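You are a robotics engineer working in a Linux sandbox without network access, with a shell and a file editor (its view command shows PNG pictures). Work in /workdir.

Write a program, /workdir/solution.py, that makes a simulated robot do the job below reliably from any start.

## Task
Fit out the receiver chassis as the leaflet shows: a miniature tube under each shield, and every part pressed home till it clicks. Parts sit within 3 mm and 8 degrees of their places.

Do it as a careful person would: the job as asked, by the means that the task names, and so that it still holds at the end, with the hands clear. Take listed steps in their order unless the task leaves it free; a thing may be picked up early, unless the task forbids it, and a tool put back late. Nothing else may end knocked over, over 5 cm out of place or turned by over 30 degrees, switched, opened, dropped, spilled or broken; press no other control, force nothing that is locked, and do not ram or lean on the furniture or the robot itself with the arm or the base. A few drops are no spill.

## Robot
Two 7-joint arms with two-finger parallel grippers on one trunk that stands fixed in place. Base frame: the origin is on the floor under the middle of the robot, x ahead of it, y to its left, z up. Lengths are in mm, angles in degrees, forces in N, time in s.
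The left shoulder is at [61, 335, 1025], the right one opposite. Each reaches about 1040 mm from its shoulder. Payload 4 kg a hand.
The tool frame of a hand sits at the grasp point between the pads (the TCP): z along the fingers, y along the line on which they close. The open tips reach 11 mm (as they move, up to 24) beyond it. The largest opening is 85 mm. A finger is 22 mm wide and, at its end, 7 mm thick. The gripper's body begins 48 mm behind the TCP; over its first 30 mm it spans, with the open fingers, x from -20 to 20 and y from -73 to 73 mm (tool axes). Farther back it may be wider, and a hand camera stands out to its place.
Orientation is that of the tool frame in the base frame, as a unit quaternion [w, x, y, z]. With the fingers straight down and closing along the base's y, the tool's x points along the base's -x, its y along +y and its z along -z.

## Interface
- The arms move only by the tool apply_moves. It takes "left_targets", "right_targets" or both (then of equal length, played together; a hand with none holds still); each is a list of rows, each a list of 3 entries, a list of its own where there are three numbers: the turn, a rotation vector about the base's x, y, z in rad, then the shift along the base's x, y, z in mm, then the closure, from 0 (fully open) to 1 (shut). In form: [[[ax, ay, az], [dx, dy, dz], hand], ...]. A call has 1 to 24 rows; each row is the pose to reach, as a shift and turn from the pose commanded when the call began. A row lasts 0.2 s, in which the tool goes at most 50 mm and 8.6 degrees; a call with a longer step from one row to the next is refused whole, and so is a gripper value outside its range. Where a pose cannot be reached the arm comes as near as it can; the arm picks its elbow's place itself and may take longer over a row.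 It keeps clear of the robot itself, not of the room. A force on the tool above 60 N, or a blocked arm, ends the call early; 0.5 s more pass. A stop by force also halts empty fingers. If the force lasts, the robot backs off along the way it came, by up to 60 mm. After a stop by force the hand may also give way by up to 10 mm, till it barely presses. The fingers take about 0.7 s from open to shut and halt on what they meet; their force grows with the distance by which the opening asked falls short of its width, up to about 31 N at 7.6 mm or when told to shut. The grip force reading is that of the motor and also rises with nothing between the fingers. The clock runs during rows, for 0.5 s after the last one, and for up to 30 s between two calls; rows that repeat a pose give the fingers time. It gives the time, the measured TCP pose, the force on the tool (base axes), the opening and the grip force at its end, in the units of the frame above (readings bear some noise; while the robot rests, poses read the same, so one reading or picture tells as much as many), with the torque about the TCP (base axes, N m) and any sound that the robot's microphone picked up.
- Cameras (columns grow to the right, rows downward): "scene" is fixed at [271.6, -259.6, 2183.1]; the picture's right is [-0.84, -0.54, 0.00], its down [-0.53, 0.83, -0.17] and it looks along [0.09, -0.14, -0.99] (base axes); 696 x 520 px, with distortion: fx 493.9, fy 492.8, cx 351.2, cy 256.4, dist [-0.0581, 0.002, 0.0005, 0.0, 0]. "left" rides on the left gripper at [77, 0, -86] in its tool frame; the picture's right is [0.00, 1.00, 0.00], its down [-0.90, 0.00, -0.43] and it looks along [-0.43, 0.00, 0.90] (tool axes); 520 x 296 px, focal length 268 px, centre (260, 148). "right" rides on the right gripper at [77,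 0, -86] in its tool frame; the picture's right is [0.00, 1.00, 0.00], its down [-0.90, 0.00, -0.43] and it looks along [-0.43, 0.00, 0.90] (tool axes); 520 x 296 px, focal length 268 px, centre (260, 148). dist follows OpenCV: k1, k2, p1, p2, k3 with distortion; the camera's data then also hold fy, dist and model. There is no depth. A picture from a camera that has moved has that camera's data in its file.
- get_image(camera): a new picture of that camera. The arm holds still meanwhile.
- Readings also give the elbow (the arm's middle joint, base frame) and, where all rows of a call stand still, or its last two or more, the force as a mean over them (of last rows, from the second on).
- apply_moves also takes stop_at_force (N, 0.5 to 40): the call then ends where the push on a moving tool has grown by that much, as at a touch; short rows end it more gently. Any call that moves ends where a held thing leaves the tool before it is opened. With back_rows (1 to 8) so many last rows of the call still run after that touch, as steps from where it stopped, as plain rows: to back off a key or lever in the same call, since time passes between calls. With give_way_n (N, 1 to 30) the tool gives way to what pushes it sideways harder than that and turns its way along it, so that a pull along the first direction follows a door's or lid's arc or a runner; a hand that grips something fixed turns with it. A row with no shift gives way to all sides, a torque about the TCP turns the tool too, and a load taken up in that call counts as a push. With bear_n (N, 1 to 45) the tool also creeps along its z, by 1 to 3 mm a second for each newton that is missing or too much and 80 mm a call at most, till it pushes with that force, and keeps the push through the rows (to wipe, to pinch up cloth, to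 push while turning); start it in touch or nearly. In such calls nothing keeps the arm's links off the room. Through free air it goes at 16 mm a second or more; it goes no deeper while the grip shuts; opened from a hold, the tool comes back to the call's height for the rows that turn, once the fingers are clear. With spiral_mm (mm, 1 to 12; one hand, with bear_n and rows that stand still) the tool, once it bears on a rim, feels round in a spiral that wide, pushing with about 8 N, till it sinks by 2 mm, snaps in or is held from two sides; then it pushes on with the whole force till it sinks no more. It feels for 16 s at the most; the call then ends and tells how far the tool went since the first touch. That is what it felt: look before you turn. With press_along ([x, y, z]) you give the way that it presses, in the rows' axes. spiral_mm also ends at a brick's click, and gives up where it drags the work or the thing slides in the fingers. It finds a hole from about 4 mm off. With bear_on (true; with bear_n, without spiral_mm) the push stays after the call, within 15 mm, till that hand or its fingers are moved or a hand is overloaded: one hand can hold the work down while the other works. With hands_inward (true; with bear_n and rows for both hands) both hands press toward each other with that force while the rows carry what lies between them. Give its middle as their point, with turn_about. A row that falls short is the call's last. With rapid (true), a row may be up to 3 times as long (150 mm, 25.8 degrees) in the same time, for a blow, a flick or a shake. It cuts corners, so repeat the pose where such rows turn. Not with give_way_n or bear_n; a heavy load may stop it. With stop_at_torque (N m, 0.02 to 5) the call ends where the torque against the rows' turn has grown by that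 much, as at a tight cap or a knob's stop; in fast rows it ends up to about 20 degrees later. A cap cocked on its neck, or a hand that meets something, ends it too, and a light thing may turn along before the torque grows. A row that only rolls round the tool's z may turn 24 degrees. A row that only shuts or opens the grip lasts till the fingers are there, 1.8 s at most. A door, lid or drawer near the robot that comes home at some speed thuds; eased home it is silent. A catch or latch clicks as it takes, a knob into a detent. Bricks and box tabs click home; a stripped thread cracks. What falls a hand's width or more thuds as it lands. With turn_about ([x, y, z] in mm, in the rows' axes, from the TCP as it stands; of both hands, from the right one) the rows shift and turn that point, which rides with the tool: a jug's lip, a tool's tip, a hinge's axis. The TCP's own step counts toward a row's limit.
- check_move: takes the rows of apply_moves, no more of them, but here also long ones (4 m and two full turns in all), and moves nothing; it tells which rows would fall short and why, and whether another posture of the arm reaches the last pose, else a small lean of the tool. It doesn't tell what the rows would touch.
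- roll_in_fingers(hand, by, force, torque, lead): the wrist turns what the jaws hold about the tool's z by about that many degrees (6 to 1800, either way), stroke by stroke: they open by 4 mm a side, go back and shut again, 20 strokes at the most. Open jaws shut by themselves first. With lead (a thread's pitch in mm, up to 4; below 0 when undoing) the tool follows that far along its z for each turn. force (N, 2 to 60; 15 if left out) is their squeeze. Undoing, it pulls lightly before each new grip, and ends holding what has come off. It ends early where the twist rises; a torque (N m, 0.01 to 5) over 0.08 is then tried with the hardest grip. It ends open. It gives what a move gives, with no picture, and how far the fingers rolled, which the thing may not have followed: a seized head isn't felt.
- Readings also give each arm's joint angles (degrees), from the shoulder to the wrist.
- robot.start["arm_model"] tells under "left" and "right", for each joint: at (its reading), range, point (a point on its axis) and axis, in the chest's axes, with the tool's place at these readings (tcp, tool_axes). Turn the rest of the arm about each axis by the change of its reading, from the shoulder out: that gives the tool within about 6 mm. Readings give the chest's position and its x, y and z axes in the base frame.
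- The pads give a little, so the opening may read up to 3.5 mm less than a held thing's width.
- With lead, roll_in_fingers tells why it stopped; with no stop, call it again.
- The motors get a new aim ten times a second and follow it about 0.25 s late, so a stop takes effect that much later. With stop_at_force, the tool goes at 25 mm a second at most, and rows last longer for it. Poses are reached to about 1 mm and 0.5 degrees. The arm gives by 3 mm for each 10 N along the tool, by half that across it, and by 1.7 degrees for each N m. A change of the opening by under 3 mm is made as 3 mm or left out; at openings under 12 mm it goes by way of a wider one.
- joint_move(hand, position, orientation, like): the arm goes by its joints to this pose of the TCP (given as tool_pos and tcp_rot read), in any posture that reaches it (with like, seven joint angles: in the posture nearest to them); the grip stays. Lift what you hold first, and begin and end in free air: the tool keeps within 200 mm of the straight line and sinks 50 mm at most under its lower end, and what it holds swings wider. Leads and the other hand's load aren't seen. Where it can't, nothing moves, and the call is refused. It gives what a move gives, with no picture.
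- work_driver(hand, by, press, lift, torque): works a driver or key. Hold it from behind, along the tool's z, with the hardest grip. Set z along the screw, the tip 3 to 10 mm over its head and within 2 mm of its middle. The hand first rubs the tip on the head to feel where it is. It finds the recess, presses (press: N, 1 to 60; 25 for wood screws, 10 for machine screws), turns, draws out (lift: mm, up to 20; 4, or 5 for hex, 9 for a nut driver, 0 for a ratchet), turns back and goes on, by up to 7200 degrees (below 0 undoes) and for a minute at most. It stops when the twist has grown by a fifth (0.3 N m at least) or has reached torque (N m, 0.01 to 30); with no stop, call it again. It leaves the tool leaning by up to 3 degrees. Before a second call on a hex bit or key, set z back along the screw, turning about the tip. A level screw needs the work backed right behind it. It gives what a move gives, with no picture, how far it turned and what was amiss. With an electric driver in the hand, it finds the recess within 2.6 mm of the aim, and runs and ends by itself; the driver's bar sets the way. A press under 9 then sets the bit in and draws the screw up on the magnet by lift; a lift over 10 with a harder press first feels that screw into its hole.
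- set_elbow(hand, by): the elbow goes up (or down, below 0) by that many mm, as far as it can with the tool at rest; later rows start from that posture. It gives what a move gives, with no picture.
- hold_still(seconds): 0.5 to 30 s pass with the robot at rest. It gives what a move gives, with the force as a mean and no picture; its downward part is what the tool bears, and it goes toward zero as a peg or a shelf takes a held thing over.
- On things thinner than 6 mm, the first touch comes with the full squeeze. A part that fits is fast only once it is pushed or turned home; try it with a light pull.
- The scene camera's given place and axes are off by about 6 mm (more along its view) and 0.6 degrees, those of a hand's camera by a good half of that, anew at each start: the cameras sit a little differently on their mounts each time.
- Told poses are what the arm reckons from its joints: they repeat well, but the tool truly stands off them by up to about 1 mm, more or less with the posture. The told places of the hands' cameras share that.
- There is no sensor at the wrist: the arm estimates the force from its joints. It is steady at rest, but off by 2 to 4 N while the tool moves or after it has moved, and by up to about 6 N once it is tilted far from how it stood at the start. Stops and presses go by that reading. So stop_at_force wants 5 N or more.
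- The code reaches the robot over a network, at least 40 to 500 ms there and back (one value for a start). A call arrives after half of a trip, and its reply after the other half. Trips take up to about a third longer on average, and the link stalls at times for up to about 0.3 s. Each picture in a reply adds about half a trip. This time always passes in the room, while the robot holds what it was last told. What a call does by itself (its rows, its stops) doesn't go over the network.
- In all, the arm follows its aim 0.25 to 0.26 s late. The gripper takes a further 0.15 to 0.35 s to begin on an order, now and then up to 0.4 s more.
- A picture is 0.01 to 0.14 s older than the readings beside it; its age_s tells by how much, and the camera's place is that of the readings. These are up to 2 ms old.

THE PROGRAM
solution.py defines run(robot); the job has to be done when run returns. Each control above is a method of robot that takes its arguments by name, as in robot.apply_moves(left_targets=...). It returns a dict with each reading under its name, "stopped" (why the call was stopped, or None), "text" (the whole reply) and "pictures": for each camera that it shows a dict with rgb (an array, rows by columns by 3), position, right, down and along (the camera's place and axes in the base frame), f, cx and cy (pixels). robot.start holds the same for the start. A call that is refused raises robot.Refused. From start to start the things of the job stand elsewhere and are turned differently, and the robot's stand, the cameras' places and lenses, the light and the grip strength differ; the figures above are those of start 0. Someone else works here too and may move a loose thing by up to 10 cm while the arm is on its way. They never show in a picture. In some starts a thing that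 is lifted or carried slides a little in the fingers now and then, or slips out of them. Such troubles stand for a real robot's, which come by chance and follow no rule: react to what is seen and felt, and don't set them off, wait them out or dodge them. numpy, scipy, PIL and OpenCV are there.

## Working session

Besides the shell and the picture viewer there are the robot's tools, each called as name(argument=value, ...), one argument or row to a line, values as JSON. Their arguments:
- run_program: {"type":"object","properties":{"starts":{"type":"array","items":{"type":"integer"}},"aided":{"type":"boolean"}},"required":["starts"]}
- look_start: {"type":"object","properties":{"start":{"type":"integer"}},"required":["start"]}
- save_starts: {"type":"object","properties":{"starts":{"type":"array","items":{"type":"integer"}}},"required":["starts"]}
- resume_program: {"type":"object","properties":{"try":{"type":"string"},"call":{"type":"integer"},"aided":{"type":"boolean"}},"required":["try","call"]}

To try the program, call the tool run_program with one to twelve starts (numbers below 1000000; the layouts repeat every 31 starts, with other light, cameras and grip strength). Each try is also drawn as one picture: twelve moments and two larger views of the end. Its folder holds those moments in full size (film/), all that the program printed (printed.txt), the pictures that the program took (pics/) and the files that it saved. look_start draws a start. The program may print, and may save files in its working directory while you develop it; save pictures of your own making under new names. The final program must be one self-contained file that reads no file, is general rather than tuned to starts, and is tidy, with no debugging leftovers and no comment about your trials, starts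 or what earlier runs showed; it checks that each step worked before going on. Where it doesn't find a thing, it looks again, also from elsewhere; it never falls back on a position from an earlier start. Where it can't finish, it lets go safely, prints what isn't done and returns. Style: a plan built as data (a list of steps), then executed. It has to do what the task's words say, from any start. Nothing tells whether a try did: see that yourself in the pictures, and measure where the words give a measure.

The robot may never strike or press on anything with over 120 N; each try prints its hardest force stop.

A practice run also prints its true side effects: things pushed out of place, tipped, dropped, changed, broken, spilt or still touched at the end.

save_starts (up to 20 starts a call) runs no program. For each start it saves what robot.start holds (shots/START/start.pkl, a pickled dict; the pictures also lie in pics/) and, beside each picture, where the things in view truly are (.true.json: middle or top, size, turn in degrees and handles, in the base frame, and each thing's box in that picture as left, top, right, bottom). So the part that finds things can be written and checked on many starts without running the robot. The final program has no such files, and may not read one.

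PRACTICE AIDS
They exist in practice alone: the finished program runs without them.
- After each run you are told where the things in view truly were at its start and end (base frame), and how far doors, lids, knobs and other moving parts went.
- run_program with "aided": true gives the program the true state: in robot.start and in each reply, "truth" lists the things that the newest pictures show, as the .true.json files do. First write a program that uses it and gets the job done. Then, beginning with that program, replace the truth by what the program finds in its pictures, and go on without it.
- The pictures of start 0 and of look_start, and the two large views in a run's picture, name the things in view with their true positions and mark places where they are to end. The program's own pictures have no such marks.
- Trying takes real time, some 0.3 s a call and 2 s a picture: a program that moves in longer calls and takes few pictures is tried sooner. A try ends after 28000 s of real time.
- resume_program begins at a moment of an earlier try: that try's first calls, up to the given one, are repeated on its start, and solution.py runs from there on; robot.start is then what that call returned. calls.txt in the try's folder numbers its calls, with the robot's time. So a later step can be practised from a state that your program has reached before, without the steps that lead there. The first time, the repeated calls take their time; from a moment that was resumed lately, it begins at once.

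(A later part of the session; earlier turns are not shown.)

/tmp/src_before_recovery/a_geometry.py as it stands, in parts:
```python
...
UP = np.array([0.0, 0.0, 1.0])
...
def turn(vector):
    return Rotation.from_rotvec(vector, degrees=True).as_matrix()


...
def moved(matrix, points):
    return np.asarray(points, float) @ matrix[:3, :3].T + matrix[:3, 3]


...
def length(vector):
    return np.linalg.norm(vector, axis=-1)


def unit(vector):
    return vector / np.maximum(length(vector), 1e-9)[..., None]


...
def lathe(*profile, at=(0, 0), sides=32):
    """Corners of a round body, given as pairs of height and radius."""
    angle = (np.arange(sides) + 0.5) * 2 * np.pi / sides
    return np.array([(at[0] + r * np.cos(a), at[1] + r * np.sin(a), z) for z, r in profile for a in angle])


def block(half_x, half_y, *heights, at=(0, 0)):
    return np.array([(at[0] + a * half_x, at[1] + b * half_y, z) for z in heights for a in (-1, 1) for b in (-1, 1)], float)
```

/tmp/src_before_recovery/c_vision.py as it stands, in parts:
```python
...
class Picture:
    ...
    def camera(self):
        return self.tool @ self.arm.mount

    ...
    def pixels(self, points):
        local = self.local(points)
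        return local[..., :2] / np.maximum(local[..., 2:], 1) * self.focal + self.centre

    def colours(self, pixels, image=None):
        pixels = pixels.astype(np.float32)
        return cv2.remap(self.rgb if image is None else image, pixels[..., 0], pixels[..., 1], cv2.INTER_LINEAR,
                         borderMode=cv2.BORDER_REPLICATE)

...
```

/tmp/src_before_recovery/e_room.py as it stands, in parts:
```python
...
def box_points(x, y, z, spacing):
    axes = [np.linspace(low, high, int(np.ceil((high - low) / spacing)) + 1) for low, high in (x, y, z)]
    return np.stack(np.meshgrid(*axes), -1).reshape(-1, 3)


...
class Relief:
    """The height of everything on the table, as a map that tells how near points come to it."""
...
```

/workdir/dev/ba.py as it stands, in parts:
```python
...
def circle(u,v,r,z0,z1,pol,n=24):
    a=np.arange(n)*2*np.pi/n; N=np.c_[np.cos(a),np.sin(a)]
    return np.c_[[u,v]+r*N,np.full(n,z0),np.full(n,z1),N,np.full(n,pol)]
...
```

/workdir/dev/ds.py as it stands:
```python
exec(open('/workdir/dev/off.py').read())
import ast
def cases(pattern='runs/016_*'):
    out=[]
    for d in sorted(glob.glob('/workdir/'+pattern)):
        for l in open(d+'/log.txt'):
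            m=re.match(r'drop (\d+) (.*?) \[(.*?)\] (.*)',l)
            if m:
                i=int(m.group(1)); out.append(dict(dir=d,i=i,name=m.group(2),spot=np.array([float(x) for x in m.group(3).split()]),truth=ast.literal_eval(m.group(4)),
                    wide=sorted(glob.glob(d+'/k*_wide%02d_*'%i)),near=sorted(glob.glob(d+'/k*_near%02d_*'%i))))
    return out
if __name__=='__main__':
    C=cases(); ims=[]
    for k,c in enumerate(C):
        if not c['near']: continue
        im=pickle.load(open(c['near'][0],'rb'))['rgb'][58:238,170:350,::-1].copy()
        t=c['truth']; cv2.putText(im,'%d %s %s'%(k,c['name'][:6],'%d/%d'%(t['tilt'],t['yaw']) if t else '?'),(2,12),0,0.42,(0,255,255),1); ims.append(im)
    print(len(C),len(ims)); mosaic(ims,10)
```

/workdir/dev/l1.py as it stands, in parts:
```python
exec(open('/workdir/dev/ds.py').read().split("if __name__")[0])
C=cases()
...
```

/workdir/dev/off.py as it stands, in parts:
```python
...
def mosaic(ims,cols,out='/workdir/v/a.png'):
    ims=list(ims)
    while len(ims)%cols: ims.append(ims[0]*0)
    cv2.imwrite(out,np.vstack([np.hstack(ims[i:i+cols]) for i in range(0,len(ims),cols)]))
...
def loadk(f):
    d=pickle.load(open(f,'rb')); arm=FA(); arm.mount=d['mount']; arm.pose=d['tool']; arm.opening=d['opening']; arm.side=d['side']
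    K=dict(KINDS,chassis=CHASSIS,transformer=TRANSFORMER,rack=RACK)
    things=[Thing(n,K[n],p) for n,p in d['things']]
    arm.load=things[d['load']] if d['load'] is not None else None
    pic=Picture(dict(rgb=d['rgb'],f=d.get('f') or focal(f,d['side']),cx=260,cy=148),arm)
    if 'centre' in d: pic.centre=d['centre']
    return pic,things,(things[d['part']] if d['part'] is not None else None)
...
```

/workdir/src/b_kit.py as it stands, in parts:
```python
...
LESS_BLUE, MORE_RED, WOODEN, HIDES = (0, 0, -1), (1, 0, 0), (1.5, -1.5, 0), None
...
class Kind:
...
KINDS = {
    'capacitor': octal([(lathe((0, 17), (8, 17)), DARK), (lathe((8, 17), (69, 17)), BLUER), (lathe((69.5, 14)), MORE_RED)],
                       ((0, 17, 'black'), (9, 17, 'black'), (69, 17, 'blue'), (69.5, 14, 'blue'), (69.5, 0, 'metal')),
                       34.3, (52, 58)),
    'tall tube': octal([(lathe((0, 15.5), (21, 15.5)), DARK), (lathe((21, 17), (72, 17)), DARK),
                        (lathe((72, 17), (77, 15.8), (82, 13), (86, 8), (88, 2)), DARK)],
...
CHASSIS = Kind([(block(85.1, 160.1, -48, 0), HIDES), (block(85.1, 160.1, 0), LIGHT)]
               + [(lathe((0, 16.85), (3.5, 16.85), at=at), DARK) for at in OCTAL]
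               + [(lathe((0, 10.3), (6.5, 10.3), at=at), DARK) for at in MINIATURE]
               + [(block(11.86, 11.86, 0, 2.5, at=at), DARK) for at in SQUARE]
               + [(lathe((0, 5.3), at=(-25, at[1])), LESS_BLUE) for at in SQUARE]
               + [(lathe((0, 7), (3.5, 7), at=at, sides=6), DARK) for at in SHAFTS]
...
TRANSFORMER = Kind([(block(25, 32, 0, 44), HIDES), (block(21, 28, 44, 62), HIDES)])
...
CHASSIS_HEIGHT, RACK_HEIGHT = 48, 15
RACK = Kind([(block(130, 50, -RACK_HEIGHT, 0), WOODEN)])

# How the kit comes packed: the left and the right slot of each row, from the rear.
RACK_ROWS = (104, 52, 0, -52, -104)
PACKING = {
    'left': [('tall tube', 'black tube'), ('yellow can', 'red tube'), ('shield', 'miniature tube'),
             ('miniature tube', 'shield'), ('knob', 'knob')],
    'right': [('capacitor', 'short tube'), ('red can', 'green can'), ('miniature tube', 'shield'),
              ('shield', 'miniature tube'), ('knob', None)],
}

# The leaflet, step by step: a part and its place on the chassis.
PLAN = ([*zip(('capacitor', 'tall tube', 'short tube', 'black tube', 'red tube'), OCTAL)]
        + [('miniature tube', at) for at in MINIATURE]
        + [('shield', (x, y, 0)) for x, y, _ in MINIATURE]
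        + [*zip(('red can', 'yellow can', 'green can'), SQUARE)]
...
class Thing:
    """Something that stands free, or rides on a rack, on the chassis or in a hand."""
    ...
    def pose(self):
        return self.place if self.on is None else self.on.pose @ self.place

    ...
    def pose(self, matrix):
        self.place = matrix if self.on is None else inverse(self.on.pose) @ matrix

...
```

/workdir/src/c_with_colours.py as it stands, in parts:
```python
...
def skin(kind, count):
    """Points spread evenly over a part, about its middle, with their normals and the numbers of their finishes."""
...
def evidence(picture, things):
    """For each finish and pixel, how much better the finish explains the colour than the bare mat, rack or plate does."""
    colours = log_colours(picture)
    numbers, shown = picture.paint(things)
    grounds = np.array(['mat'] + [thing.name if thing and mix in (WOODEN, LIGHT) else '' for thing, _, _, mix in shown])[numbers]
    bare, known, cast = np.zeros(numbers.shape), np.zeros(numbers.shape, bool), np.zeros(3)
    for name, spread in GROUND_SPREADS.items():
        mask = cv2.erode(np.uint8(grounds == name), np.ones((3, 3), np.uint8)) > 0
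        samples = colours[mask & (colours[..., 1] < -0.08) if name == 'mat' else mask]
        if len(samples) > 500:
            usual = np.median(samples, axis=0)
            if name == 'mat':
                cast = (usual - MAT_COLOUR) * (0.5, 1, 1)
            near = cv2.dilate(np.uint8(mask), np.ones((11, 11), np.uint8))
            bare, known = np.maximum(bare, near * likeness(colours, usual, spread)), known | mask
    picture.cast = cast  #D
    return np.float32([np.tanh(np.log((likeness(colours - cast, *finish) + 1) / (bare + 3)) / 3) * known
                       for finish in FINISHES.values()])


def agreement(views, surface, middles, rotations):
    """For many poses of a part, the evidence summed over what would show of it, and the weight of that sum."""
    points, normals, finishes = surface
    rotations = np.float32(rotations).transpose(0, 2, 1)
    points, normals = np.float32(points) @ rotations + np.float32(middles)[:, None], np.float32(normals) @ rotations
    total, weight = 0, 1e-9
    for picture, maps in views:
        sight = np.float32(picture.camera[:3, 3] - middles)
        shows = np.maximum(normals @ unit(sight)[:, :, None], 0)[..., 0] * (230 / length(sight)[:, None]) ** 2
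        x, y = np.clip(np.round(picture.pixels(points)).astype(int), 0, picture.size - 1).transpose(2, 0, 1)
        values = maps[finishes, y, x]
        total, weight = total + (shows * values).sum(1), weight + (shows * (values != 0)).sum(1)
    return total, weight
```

View /workdir/v/a.png

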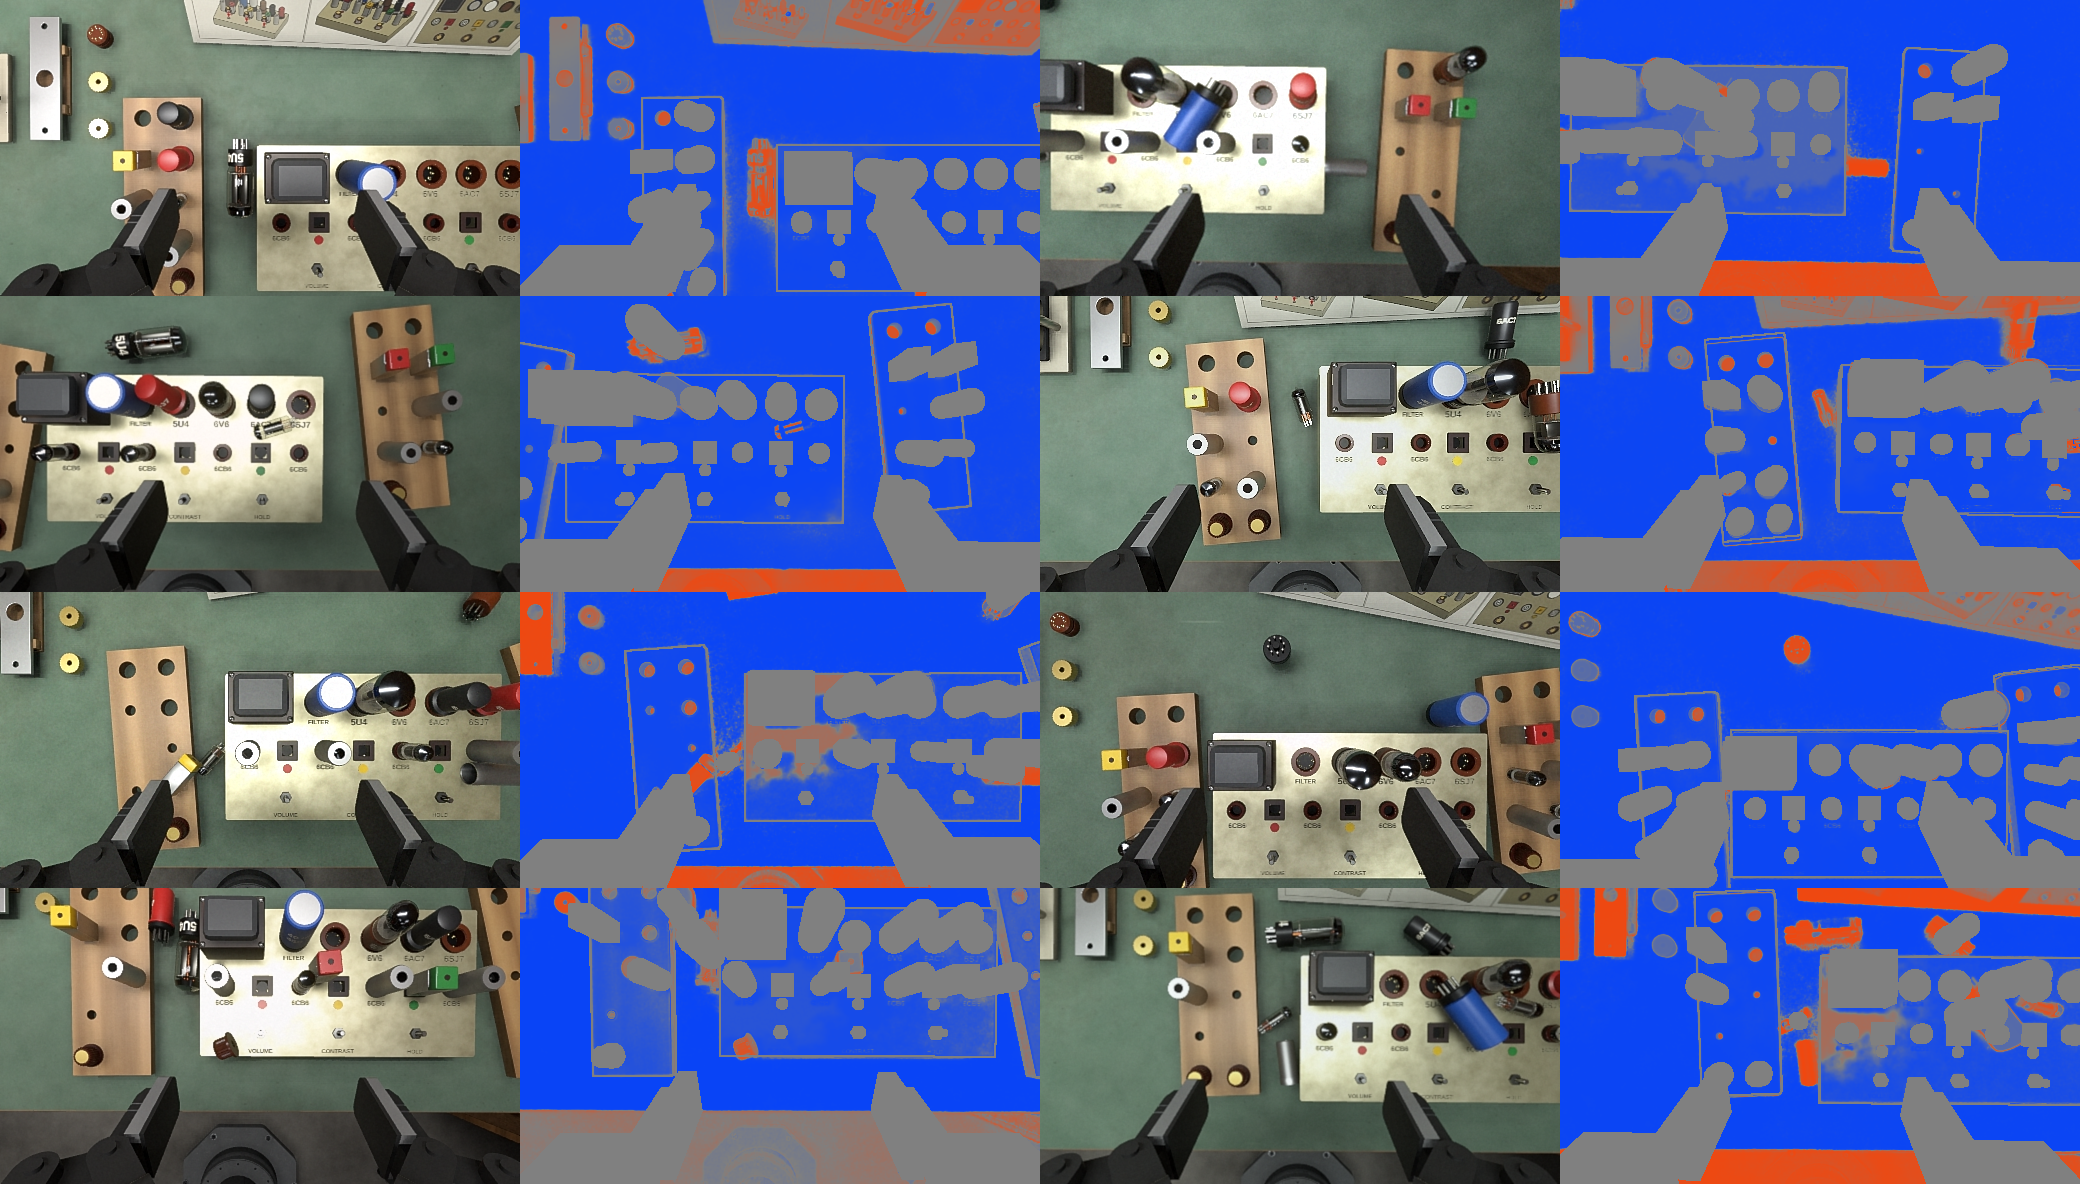

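```bash
cd /workdir && python3 - <<'E'
s=open('src/b_kit.py').read()
s=s.replace('''RACK = Kind([(block(130, 50, -RACK_HEIGHT, 0), WOODEN)])

# How the kit comes packed: the left and the right slot of each row, from the rear.
RACK_ROWS = (104, 52, 0, -52, -104)
''','''
# How the kit comes packed: the left and the right slot of each row, from the rear.
SLOTS = [(x, y, 0) for x in (104, 52, 0, -52, -104) for y in (25, -25)]
''')
a=s.index('PACKING = {'); b=s.index('# The leaflet, step')
s=s[:a]+'''PACKING = {
    'left': ('tall tube', 'black tube', 'yellow can', 'red tube', 'shield', 'miniature tube',
             'miniature tube', 'shield', 'knob', 'knob'),
    'right': ('capacitor', 'short tube', 'red can', 'green can', 'miniature tube', 'shield',
              'shield', 'miniature tube', 'knob'),
}
RACKS = {side: Kind([(block(130, 50, -RACK_HEIGHT, 0), WOODEN)]
                    + [(lathe((0, KINDS[name].plug), at=at), HIDES) for name, at in zip(names, SLOTS) if KINDS[name].plug])
         for side, names in PACKING.items()}

'''+s[b:]
open('src/b_kit.py','w').write(s)
s=open('dev/off.py').read()
s=s.replace("K=dict(KINDS,chassis=CHASSIS,transformer=TRANSFORMER,rack=RACK)\n    things=[Thing(n,K[n],p) for n,p in d['things']]",
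"K=dict(KINDS,chassis=CHASSIS,transformer=TRANSFORMER)\n    things=[Thing(n,RACKS['left' if p[1,3]>-160 else 'right'] if n=='rack' else K[n],p) for n,p in d['things']]")
open('dev/off.py','w').write(s)
s=open('src/c_with_colours.py').read()
a=s.index('def agreement')
s=s[:a]+'''def agreement(views, kind, middles, rotations, count):
    """For many poses of a part, the mean evidence inside its outline, less that which lies just outside."""
    points, normals, finishes = skin(kind, count)
    halo = points + normals * kind.width / 4
    ratio = 1.5 * (1 + kind.width / 2 / (kind.top + kind.plug))
    rotations, middles = np.float32(rotations).transpose(0, 2, 1), np.float32(middles)
    points, normals = np.float32(np.vstack([points, halo])) @ rotations + middles[:, None], np.float32(normals) @ rotations
    total = weight = 0
    for picture, maps in views:
        sight = np.float32(picture.camera[:3, 3]) - middles
        facing = (normals @ unit(sight)[:, :, None])[..., 0]
        nearness = 1 / length(sight) ** 2
        x, y = np.clip(np.round(picture.pixels(points)).astype(int), 0, picture.size - 1).transpose(2, 0, 1)
        inner, outer = np.split(maps[np.tile(finishes, 2), y, x], 2, axis=1)
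        total += nearness * (np.maximum(facing, 0) * inner - RING * (abs(facing) < 0.3) * np.maximum(outer, 0)).sum(1)
        weight += nearness * count / 4
    return total / weight


def locate(pictures, things, kind, spots, rng=np.random.default_rng(0)):
    """The poses at which a part that rests near one of these spots explains the pictures best, with their scores."""
    views = [(picture, evidence(picture, things)) for picture in pictures]
    attitudes = [turn((0, 0, yaw)) @ turn((0, tilt, 0))
                 for tilt, step in ((0, 360), (180, 360), (30, 90), (90, 22.5)) for yaw in np.arange(0, 360, step)]
    used = np.unique(skin(kind, 60)[2])
    hints = 0
    for picture, maps in views:
        hints += picture.colours(picture.pixels(spots[None] + UP * kind.width / 2), cv2.blur(maps[used].max(0), (7, 7)))[0]
    spots = spots[np.argsort(-hints)[:HINTS]]
    seeds = []
    for attitude in attitudes:
        middles = spots + UP * -(skin(kind, 60)[0] @ attitude[2]).min()
        scores = agreement(views, kind, middles, np.tile(attitude, (len(spots), 1, 1)), 60)
        for _ in range(4):
            best = scores.argmax()
            seeds.append((scores[best], middles[best], attitude))
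            scores[length(middles - middles[best]) < 25] = -9
    matches = []
    for _, middle, rotation in sorted(seeds, key=lambda seed: -seed[0])[:SEEDS]:
        for reach in np.geomspace(5, 0.5, 16):
            shifts, spins = rng.normal(size=(2, 48, 3)) * reach
            spins *= (3, 3, 8)
            best = np.argsort(-agreement(views, kind, middle + shifts, rotation @ turn(spins), 200))[:8]
            middle, rotation = middle + shifts[best].mean(0), rotation @ turn(spins[best].mean(0))
        matches.append((agreement(views, kind, middle[None], rotation[None], 1000)[0], pose(middle, rotation) @ pose(-UP * kind.top / 2)))
    return sorted(matches, key=lambda match: -match[0])
RING, HINTS, SEEDS = 0.7, 500, 12
'''
s=s.replace("    picture.cast = cast  #D\n","    known &= picture.rgb.min(2) < 235\n    known[[0, -1]] = known[:, [0, -1]] = False\n    picture.cast = cast  #D\n")
open('src/c_with_colours.py','w').write(s)
E
cat > dev/l2.py <<'E'
exec(open('/workdir/dev/ds.py').read().split("if __name__")[0])
C=cases()
def ground(things,xs,ys,step):
    rel=Relief([t for t in things if t.name in('rack','chassis')],740)
    P=box_points(xs,ys,(0,0),step); ij=np.round(P[:,:2]-rel.CORNER).astype(int)
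    P[:,2]=rel.maps[0][ij[:,0],ij[:,1]]; return P
def cen(kind,P): return moved(P,(0,0,(kind.top-kind.plug)/2))
def tilt(P): return np.degrees(np.arccos(np.clip(P[2,2],-1,1)))
def draw(pic,kind,P,S=1.5,R=90):
    im=cv2.resize(np.uint8(pic.rgb[:,:,::-1]),None,fx=S,fy=S,interpolation=cv2.INTER_CUBIC)
    px=lambda p:np.int32(np.round((pic.pixels(moved(P,p))+.5)*S-.5))
    for pts,_ in kind.shape: cv2.polylines(im,[cv2.convexHull(px(pts))],True,(0,255,255),1)
    cv2.circle(im,tuple(px([[0,0,kind.top]])[0].tolist()),3,(0,0,255),-1)
    c=px([[0,0,kind.top/2]])[0]; return cv2.getRectSubPix(im,(2*R,2*R),(float(c[0]),float(c[1])))
def one(k):
    c=C[k]; kind=KINDS[c['name']]; L=[loadk(f) for f in c['wide']]; things=L[0][1]; t0=time.time()
    M=locate([l[0] for l in L],things,kind,ground(things,(490,870),(-680,300),6))
    t1=time.time(); tr=c['truth']; D=[]
    for s,P in M:
        if all(length(cen(kind,P)-cen(kind,Q))>25 for _,Q in D): D.append((s,P))
    rank=[i for i,(s,P) in enumerate(D) if tr and length(cen(kind,P)-tr['centre'])<15]
    N=[loadk(f)[0] for f in c['near']]; P=D[rank[0] if rank else 0][1]; m=cen(kind,P)
    s2,P2=locate(N+[l[0] for l in L],things,kind,ground(things,(m[0]-30,m[0]+30),(m[1]-30,m[1]+30),4))[0]
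    txt='%2d %-9s wide %s rank %s | n%d %.2f %s tilt %.0f/%s  %.1fs %.1fs'%(k,c['name'][:9],' '.join('%.2f'%s for s,_ in D[:3]),rank[:1],len(N),s2,np.round(cen(kind,P2)-tr['centre'],1) if tr else cen(kind,P2).round(),tilt(P2),tr and tr['tilt'],t1-t0,time.time()-t1)
    im=draw((N+[l[0] for l in L])[0],kind,P2); cv2.putText(im,'%d'%k,(2,12),0,0.42,(0,255,255),1)
    return txt,im,P2,s2
if __name__=='__main__':
    from multiprocessing import Pool
    cv2.setNumThreads(1)
    ks=list(map(int,sys.argv[1:])) or range(len(C))
    R=Pool(2).map(one,ks,1)
    for r in R: print(r[0])
    mosaic([r[1] for r in R],10); pickle.dump({k:r[2:] for k,r in zip(ks,R)},open('/workdir/dev/poses.pk','wb'))
E
export OMP_NUM_THREADS=1 OPENBLAS_NUM_THREADS=1; time python3 dev/l2.py
```

```text
 0 tall tube wide 0.37 0.29 0.24 rank [0] | n3 0.41 [ 2.2 -1.9 -3. ] tilt 82/90  0.7s 1.4s
 1 red tube  wide 0.44 0.11 0.07 rank [0] | n2 0.52 [-0.4  0.2 -2.9] tilt 95/94  0.7s 1.1s
 2 miniature wide 0.30 0.29 0.28 rank [] | n4 0.27 [-183.   -91.6  -17.6] tilt 90/0  1.0s 1.8s
 3 shield    wide 0.37 0.35 0.34 rank [] | n4 0.40 [127.2 185.4 -31.7] tilt 52/0  1.0s 1.9s
 4 red can   wide 0.40 0.30 0.28 rank [] | n4 0.18 [206.1 402.8 -59.8] tilt 88/0  0.9s 1.9s
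 5 knob      wide 0.23 0.16 rank [] | n4 0.27 [585. -36. 800.] tilt 99/None  0.9s 1.8s
 6 capacitor wide 0.25 0.10 rank [0] | n4 0.26 [-0.8 -1.  -4.7] tilt 89/91  1.0s 2.0s
 7 black tub wide 0.56 rank [0] | n0 0.55 [ 1.1  0.8 -3.2] tilt 87/94  0.7s 0.6s
 8 miniature wide 0.25 0.23 0.23 rank [] | n4 0.22 [-178.6 -112.3  -15.8] tilt 91/0  1.0s 1.9s
 9 shield    wide 0.69 0.57 0.53 rank [] | n3 0.29 [133.5 304.1 -69.2] tilt 82/0  0.7s 1.4s
10 shield    wide 0.50 0.37 0.35 rank [0] | n4 0.53 [-0.4 -1.  -3.9] tilt 99/90  1.0s 2.0s
11 green can wide 0.10 0.10 0.09 rank [] | n1 0.07 [-207.7   66.6  -33.8] tilt 108/0  1.0s 1.2s
12 knob      wide 0.16 0.12 0.09 rank [] | n4 0.06 [ 485. -421.  751.] tilt 94/None  1.1s 2.2s
13 tall tube wide 0.52 0.29 0.28 rank [0] | n1 0.48 [ 2.2  1.4 -6.8] tilt 92/90  0.7s 1.0s
14 red tube  wide 0.28 0.09 0.04 rank [0] | n4 0.34 [ 1.1 -0.8  0.2] tilt 86/94  1.2s 2.0s
15 shield    wide 0.64 0.48 0.47 rank [] | n3 0.34 [136.7 231.  -26.8] tilt 81/105  1.1s 1.7s
16 red can   wide 0.52 0.50 0.48 rank [] | n3 0.54 [150.8 138.  -54.3] tilt 95/90  1.0s 1.7s
17 knob      wide 0.10 0.09 0.08 rank [] | n4 0.04 [ 481. -357.  741.] tilt 177/None  1.0s 1.9s
18 tall tube wide 0.36 0.00 0.00 rank [0] | n3 0.38 [-1.3  0.1 -9.2] tilt 97/90  1.1s 1.8s
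19 red tube  wide 0.16 0.13 0.01 rank [3] | n3 0.07 [-0.7  1.1 -1.2] tilt 19/18  1.0s 1.7s
20 miniature wide 0.30 0.29 0.28 rank [] | n4 0.28 [-198.  -121.2  -50.2] tilt 57/90  1.0s 1.9s
21 shield    wide 0.59 0.58 rank [] | n3 0.19 [135.2 250.6 -21.1] tilt 84/29  0.8s 1.4s
22 red can   wide 0.42 0.18 0.16 rank [0] | n1 0.40 [ 0.3  0.2 -0.5] tilt 91/90  0.9s 1.2s
23 knob      wide 0.15 0.14 0.14 rank [] | n4 0.06 [ 474. -308.  736.] tilt 98/None  1.0s 2.0s
24 short tub wide 0.15 0.14 0.11 rank [] | n4 0.12 [176.1  58.4 -39.2] tilt 67/97  1.0s 2.0s
25 miniature wide 0.36 0.28 rank [] | n3 0.23 [ 133.1 -225.9   -2.2] tilt 86/90  1.0s 1.7s
26 miniature wide 0.50 0.43 rank [] | n4 0.33 [147.3  79.8 -57.4] tilt 88/0  1.0s 2.0s
27 shield    wide 0.56 0.40 0.40 rank [] | n4 0.23 [-123.   297.9  -23.5] tilt 87/0  1.0s 1.9s
28 yellow ca wide 0.62 0.59 0.58 rank [] | n1 0.63 [152.6 196.3 -75.6] tilt 88/180  1.0s 1.2s
29 short tub wide 0.33 0.00 0.00 rank [0] | n1 0.33 [-1.1 -1.3 -4.3] tilt 99/93  1.0s 1.2s
30 miniature wide 0.39 0.35 0.33 rank [2] | n4 0.42 [-0.2 -3.1 -1.7] tilt 91/90  0.7s 1.7s
31 miniature wide 0.24 0.24 0.23 rank [] | n1 0.22 [-153.3  -57.9  -39.9] tilt 82/0  1.0s 1.2s
32 shield    wide 0.52 0.40 0.40 rank [1] | n4 0.41 [ 0.8 -0.7 -2.1] tilt 98/90  0.9s 1.8s
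33 yellow ca wide 0.58 0.51 0.43 rank [] | n4 0.18 [180.  216.1 -21.7] tilt 97/90  0.9s 1.8s
34 knob      wide 0.13 0.12 0.07 rank [] | n1 0.09 [ 485. -400.  761.] tilt 102/None  0.9s 1.1s
35 capacitor wide 0.05 0.02 rank [] | n3 0.07 [0.5 1.6 0.8] tilt 28/29  0.9s 1.6s
36 miniature wide 0.25 0.24 0.24 rank [] | n3 0.18 [-159.6 -182.3  -29.8] tilt 70/90  0.9s 1.6s
37 shield    wide 0.38 0.35 0.31 rank [] | n4 0.13 [198.9 262.2 -21.3] tilt 89/0  0.9s 1.8s
38 shield    wide 0.27 0.25 0.25 rank [] | n4 0.31 [-194.5   83.7  -28.7] tilt 100/0  0.9s 1.8s
39 green can wide 0.07 0.06 0.05 rank [1] | n4 0.02 [ 0.6 -6.8 -0. ] tilt 14/0  0.9s 1.8s
40 knob      wide 0.29 0.16 rank [] | n1 0.20 [ 488. -602.  753.] tilt 174/None  1.0s 1.1s
41 capacitor wide 0.16 0.03 0.03 rank [0] | n3 0.14 [-1.4 -0.2 -0.2] tilt 3/0  0.9s 1.6s
42 black tub wide 0.21 0.17 0.13 rank [0] | n1 0.20 [-1.2  0.3 -1.2] tilt 177/180  0.7s 0.9s
43 miniature wide 0.25 0.24 0.23 rank [0] | n3 0.37 [-21.7  34.5  -9. ] tilt 87/89  1.0s 1.6s
44 shield    wide 0.60 0.60 0.55 rank [] | n4 0.31 [-142.3  265.6  -39.1] tilt 103/23  0.7s 1.6s
45 shield    wide 0.50 0.42 0.29 rank [] | n4 0.30 [193.3 -67.8 -19.1] tilt 26/0  1.0s 1.9s
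46 green can wide 0.40 0.37 0.29 rank [1] | n1 0.40 [-1.3  0.4 -1.3] tilt 83/90  1.0s 1.1s
47 knob      wide 0.32 0.26 0.21 rank [] | n1 0.22 [ 484. -614.  760.] tilt 99/None  1.0s 1.2s
48 miniature wide 0.22 0.19 0.17 rank [] | n4 0.08 [142.3 216.  -24.8] tilt 95/0  0.7s 1.7s
49 miniature wide 0.27 0.26 0.22 rank [] | n4 0.13 [196.5 104.   -7.6] tilt 70/90  0.9s 1.9s
50 yellow ca wide 0.76 0.76 0.70 rank [] | n3 0.67 [129.9 -35.7 -17.3] tilt 116/90  0.7s 1.3s
51 knob      wide 0.16 0.16 0.15 rank [] | n4 0.17 [ 599. -206.  798.] tilt 169/None  0.9s 1.8s
52 capacitor wide 0.41 0.02 0.02 rank [0] | n1 0.41 [-0.7  0.  -1.7] tilt 93/90  0.9s 1.1s
53 black tub wide 0.53 0.17 0.16 rank [0] | n1 0.60 [ 0.1 -1.6 -5.5] tilt 110/94  0.9s 1.1s
54 miniature wide 0.25 0.24 rank [] | n4 0.12 [169.7 282.8 -71.7] tilt 93/0  0.9s 1.8s
55 shield    wide 0.52 0.40 0.36 rank [] | n4 0.12 [177.1 217.  -36. ] tilt 81/0  0.6s 1.5s
56 shield    wide 0.48 0.44 0.39 rank [] | n1 0.36 [189.1 300.8 -66.5] tilt 88/0  0.9s 1.1s
57 green can wide 0.57 0.47 rank [] | n4 0.22 [149.3 330.6 -50. ] tilt 88/90  0.9s 1.8s
58 knob      wide 0.13 0.12 0.09 rank [] | n4 0.08 [ 467. -368.  731.] tilt 97/None  0.9s 1.9s
59 capacitor wide 0.32 0.01 -0.03 rank [0] | n4 0.30 [-0.7  1.7 -2.7] tilt 84/87  1.0s 2.0s
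60 black tub wide 0.57 0.24 0.22 rank [0] | n3 0.58 [ 0.8 -0.  -2.5] tilt 110/94  1.0s 1.6s
61 miniature wide 0.53 0.49 0.35 rank [] | n3 0.46 [107.  -14.5  18.9] tilt 109/90  0.7s 1.3s
62 shield    wide 0.80 0.76 0.67 rank [] | n4 0.24 [ 220.1 -144.9   -2.6] tilt 83/90  0.7s 1.6s
63 shield    wide 0.64 0.63 0.57 rank [] | n4 0.25 [176.8 275.3 -37.4] tilt 87/0  0.9s 1.8s
64 green can wide 0.59 0.57 0.57 rank [] | n1 0.43 [156.  288.3 -29. ] tilt 117/0  1.0s 1.2s
65 tall tube wide 0.37 0.16 0.00 rank [0] | n2 0.38 [  0.3   3.5 -10.5] tilt 82/90  0.6s 1.1s
66 red tube  wide 0.29 0.14 rank [0] | n1 0.43 [-0.7  0.3 -1.4] tilt 87/94  1.0s 1.1s
67 miniature wide 0.40 0.36 0.25 rank [] | n4 0.18 [119.8 262.4 -61.8] tilt 81/0  0.9s 1.8s
68 shield    wide 0.58 0.49 0.29 rank [] | n3 0.24 [101.6 248.4 -19.4] tilt 83/30  0.7s 1.4s
69 red can   wide 0.36 0.34 rank [] | n4 0.16 [183.2 510.5 -68.7] tilt 108/0  1.0s 1.8s
70 knob      wide 0.15 0.15 0.09 rank [] | n4 0.09 [ 480. -251.  743.] tilt 100/None  1.0s 1.8s
real	1m29.204s
user	2m50.399s
sys	0m2.982s
```

View /workdir/v/a.png

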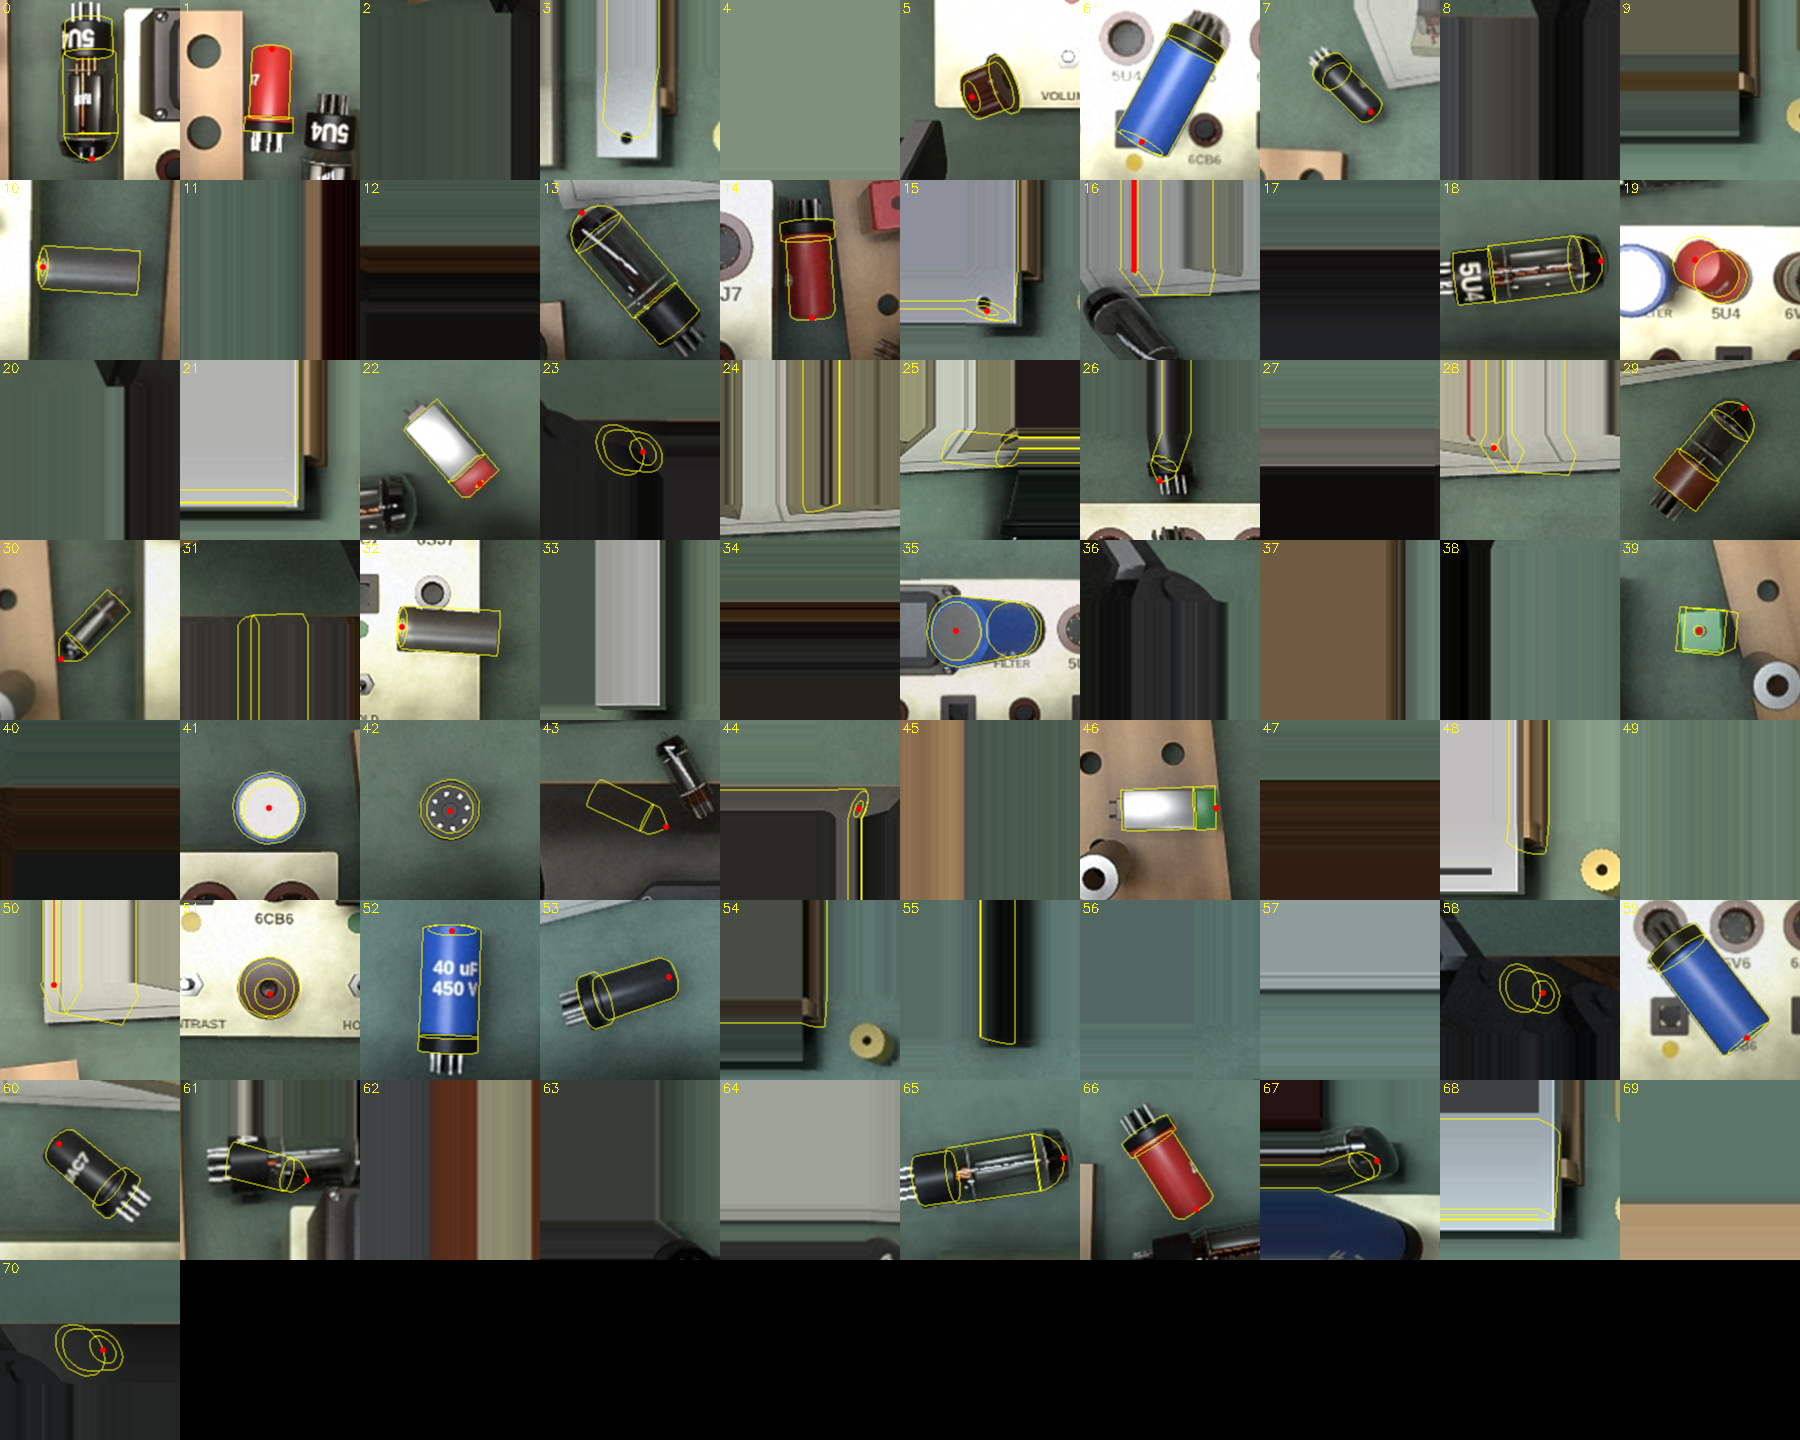

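```bash
cd /workdir && ls runs/016_start2/pics | head -40 | tr '\n' ' '; cat runs/016_start2/pics/$(ls runs/016_start2/pics | grep json | sed -n 5p); head -12 runs/016_start2/log.txt; head -30 runs/016_start2/calls.txt | cut -c1-150
```

```text
000_left.json 000_left.png 000_right.json 000_right.png 000_scene.json 000_scene.png 008_right.json 008_right.png 011_right.json 011_right.png 013_right.json 013_right.png 016_right.json 016_right.png 018_right.json 018_right.png 021_right.json 021_right.png 026_left.json 026_left.png 029_left.json 029_left.png 031_left.json 031_left.png 034_left.json 034_left.png 036_left.json 036_left.png 042_right.json 042_right.png 050_right.json 050_right.png 068_right.json 068_right.png 076_right.json 076_right.png 091_right.json 091_right.png 102_right.json 102_right.png {"position": [663.2, -158.6, 1062.7], "right": [0.6467, -0.7628, 0.0006], "down": [-0.7628, -0.6467, 0.0019], "along": [-0.0011, -0.0018, -1.0], "f": 268.3, "cx": 260.0, "cy": 148.0, "age_s": 0.052}find chassis 0.76 0.96 [661.1 -159.8 791.0] 0.01
calibrate 0.99 0.90 [0.2 -0.9 -0.3 1.0]
chassis [660.2 -165.7 788.0] 0.02 [0.0 0.0 0.0]
find rack 0.70 0.90 [653.3 -432.8 755.1] 12.35
calibrate 0.99 0.63 [-1.2 -0.8 0.1 1.0]
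chassis [660.2 -165.7 788.0] 1.35 [-1.7 -1.8 -0.9]
find rack 0.73 0.91 [654.5 103.6 755.1] 6.22
take capacitor right 1.00 [-0.1 -0.2 0.1] 0.98 [-0.2 -0.0 0.0] [-14.6 55.6 -9.9 48.9 -5.5 68.7 63.7]
  gripped [0.1 0.1 0.5] 34.80 [27.5] [-0.2 0.7 0.1]
  hover 0.98 [1.1 -1.1 -0.8] 34.80 [13.3 48.8 -4.1 62.6 -3.9 55.1 27.7]
  aimed [0.4 0.9 14.4] [-0.8 -0.5 -0.3]
  in True [-0.1 0.4 6.8] [0.2 0.8 -1.9] False
1 2.9 s apply_moves
2 14.4 s joint_move
3 15.5 s apply_moves
4 22.6 s joint_move
5 25.1 s apply_moves
6 25.4 s get_image
7 29.5 s apply_moves
8 29.9 s get_image
9 32.0 s apply_moves
10 32.5 s get_image
11 35.2 s apply_moves
12 35.6 s get_image
13 37.9 s apply_moves
14 38.3 s get_image
15 40.7 s apply_moves
16 41.1 s get_image
17 43.6 s apply_moves
18 47.3 s joint_move
19 50.8 s apply_moves
20 51.1 s get_image
21 53.4 s apply_moves
22 53.8 s get_image
23 56.4 s apply_moves
24 56.8 s get_image
25 58.9 s apply_moves
26 59.3 s get_image
27 62.5 s apply_moves
28 63.0 s get_image
29 66.7 s apply_moves
30 70.4 s joint_move
```

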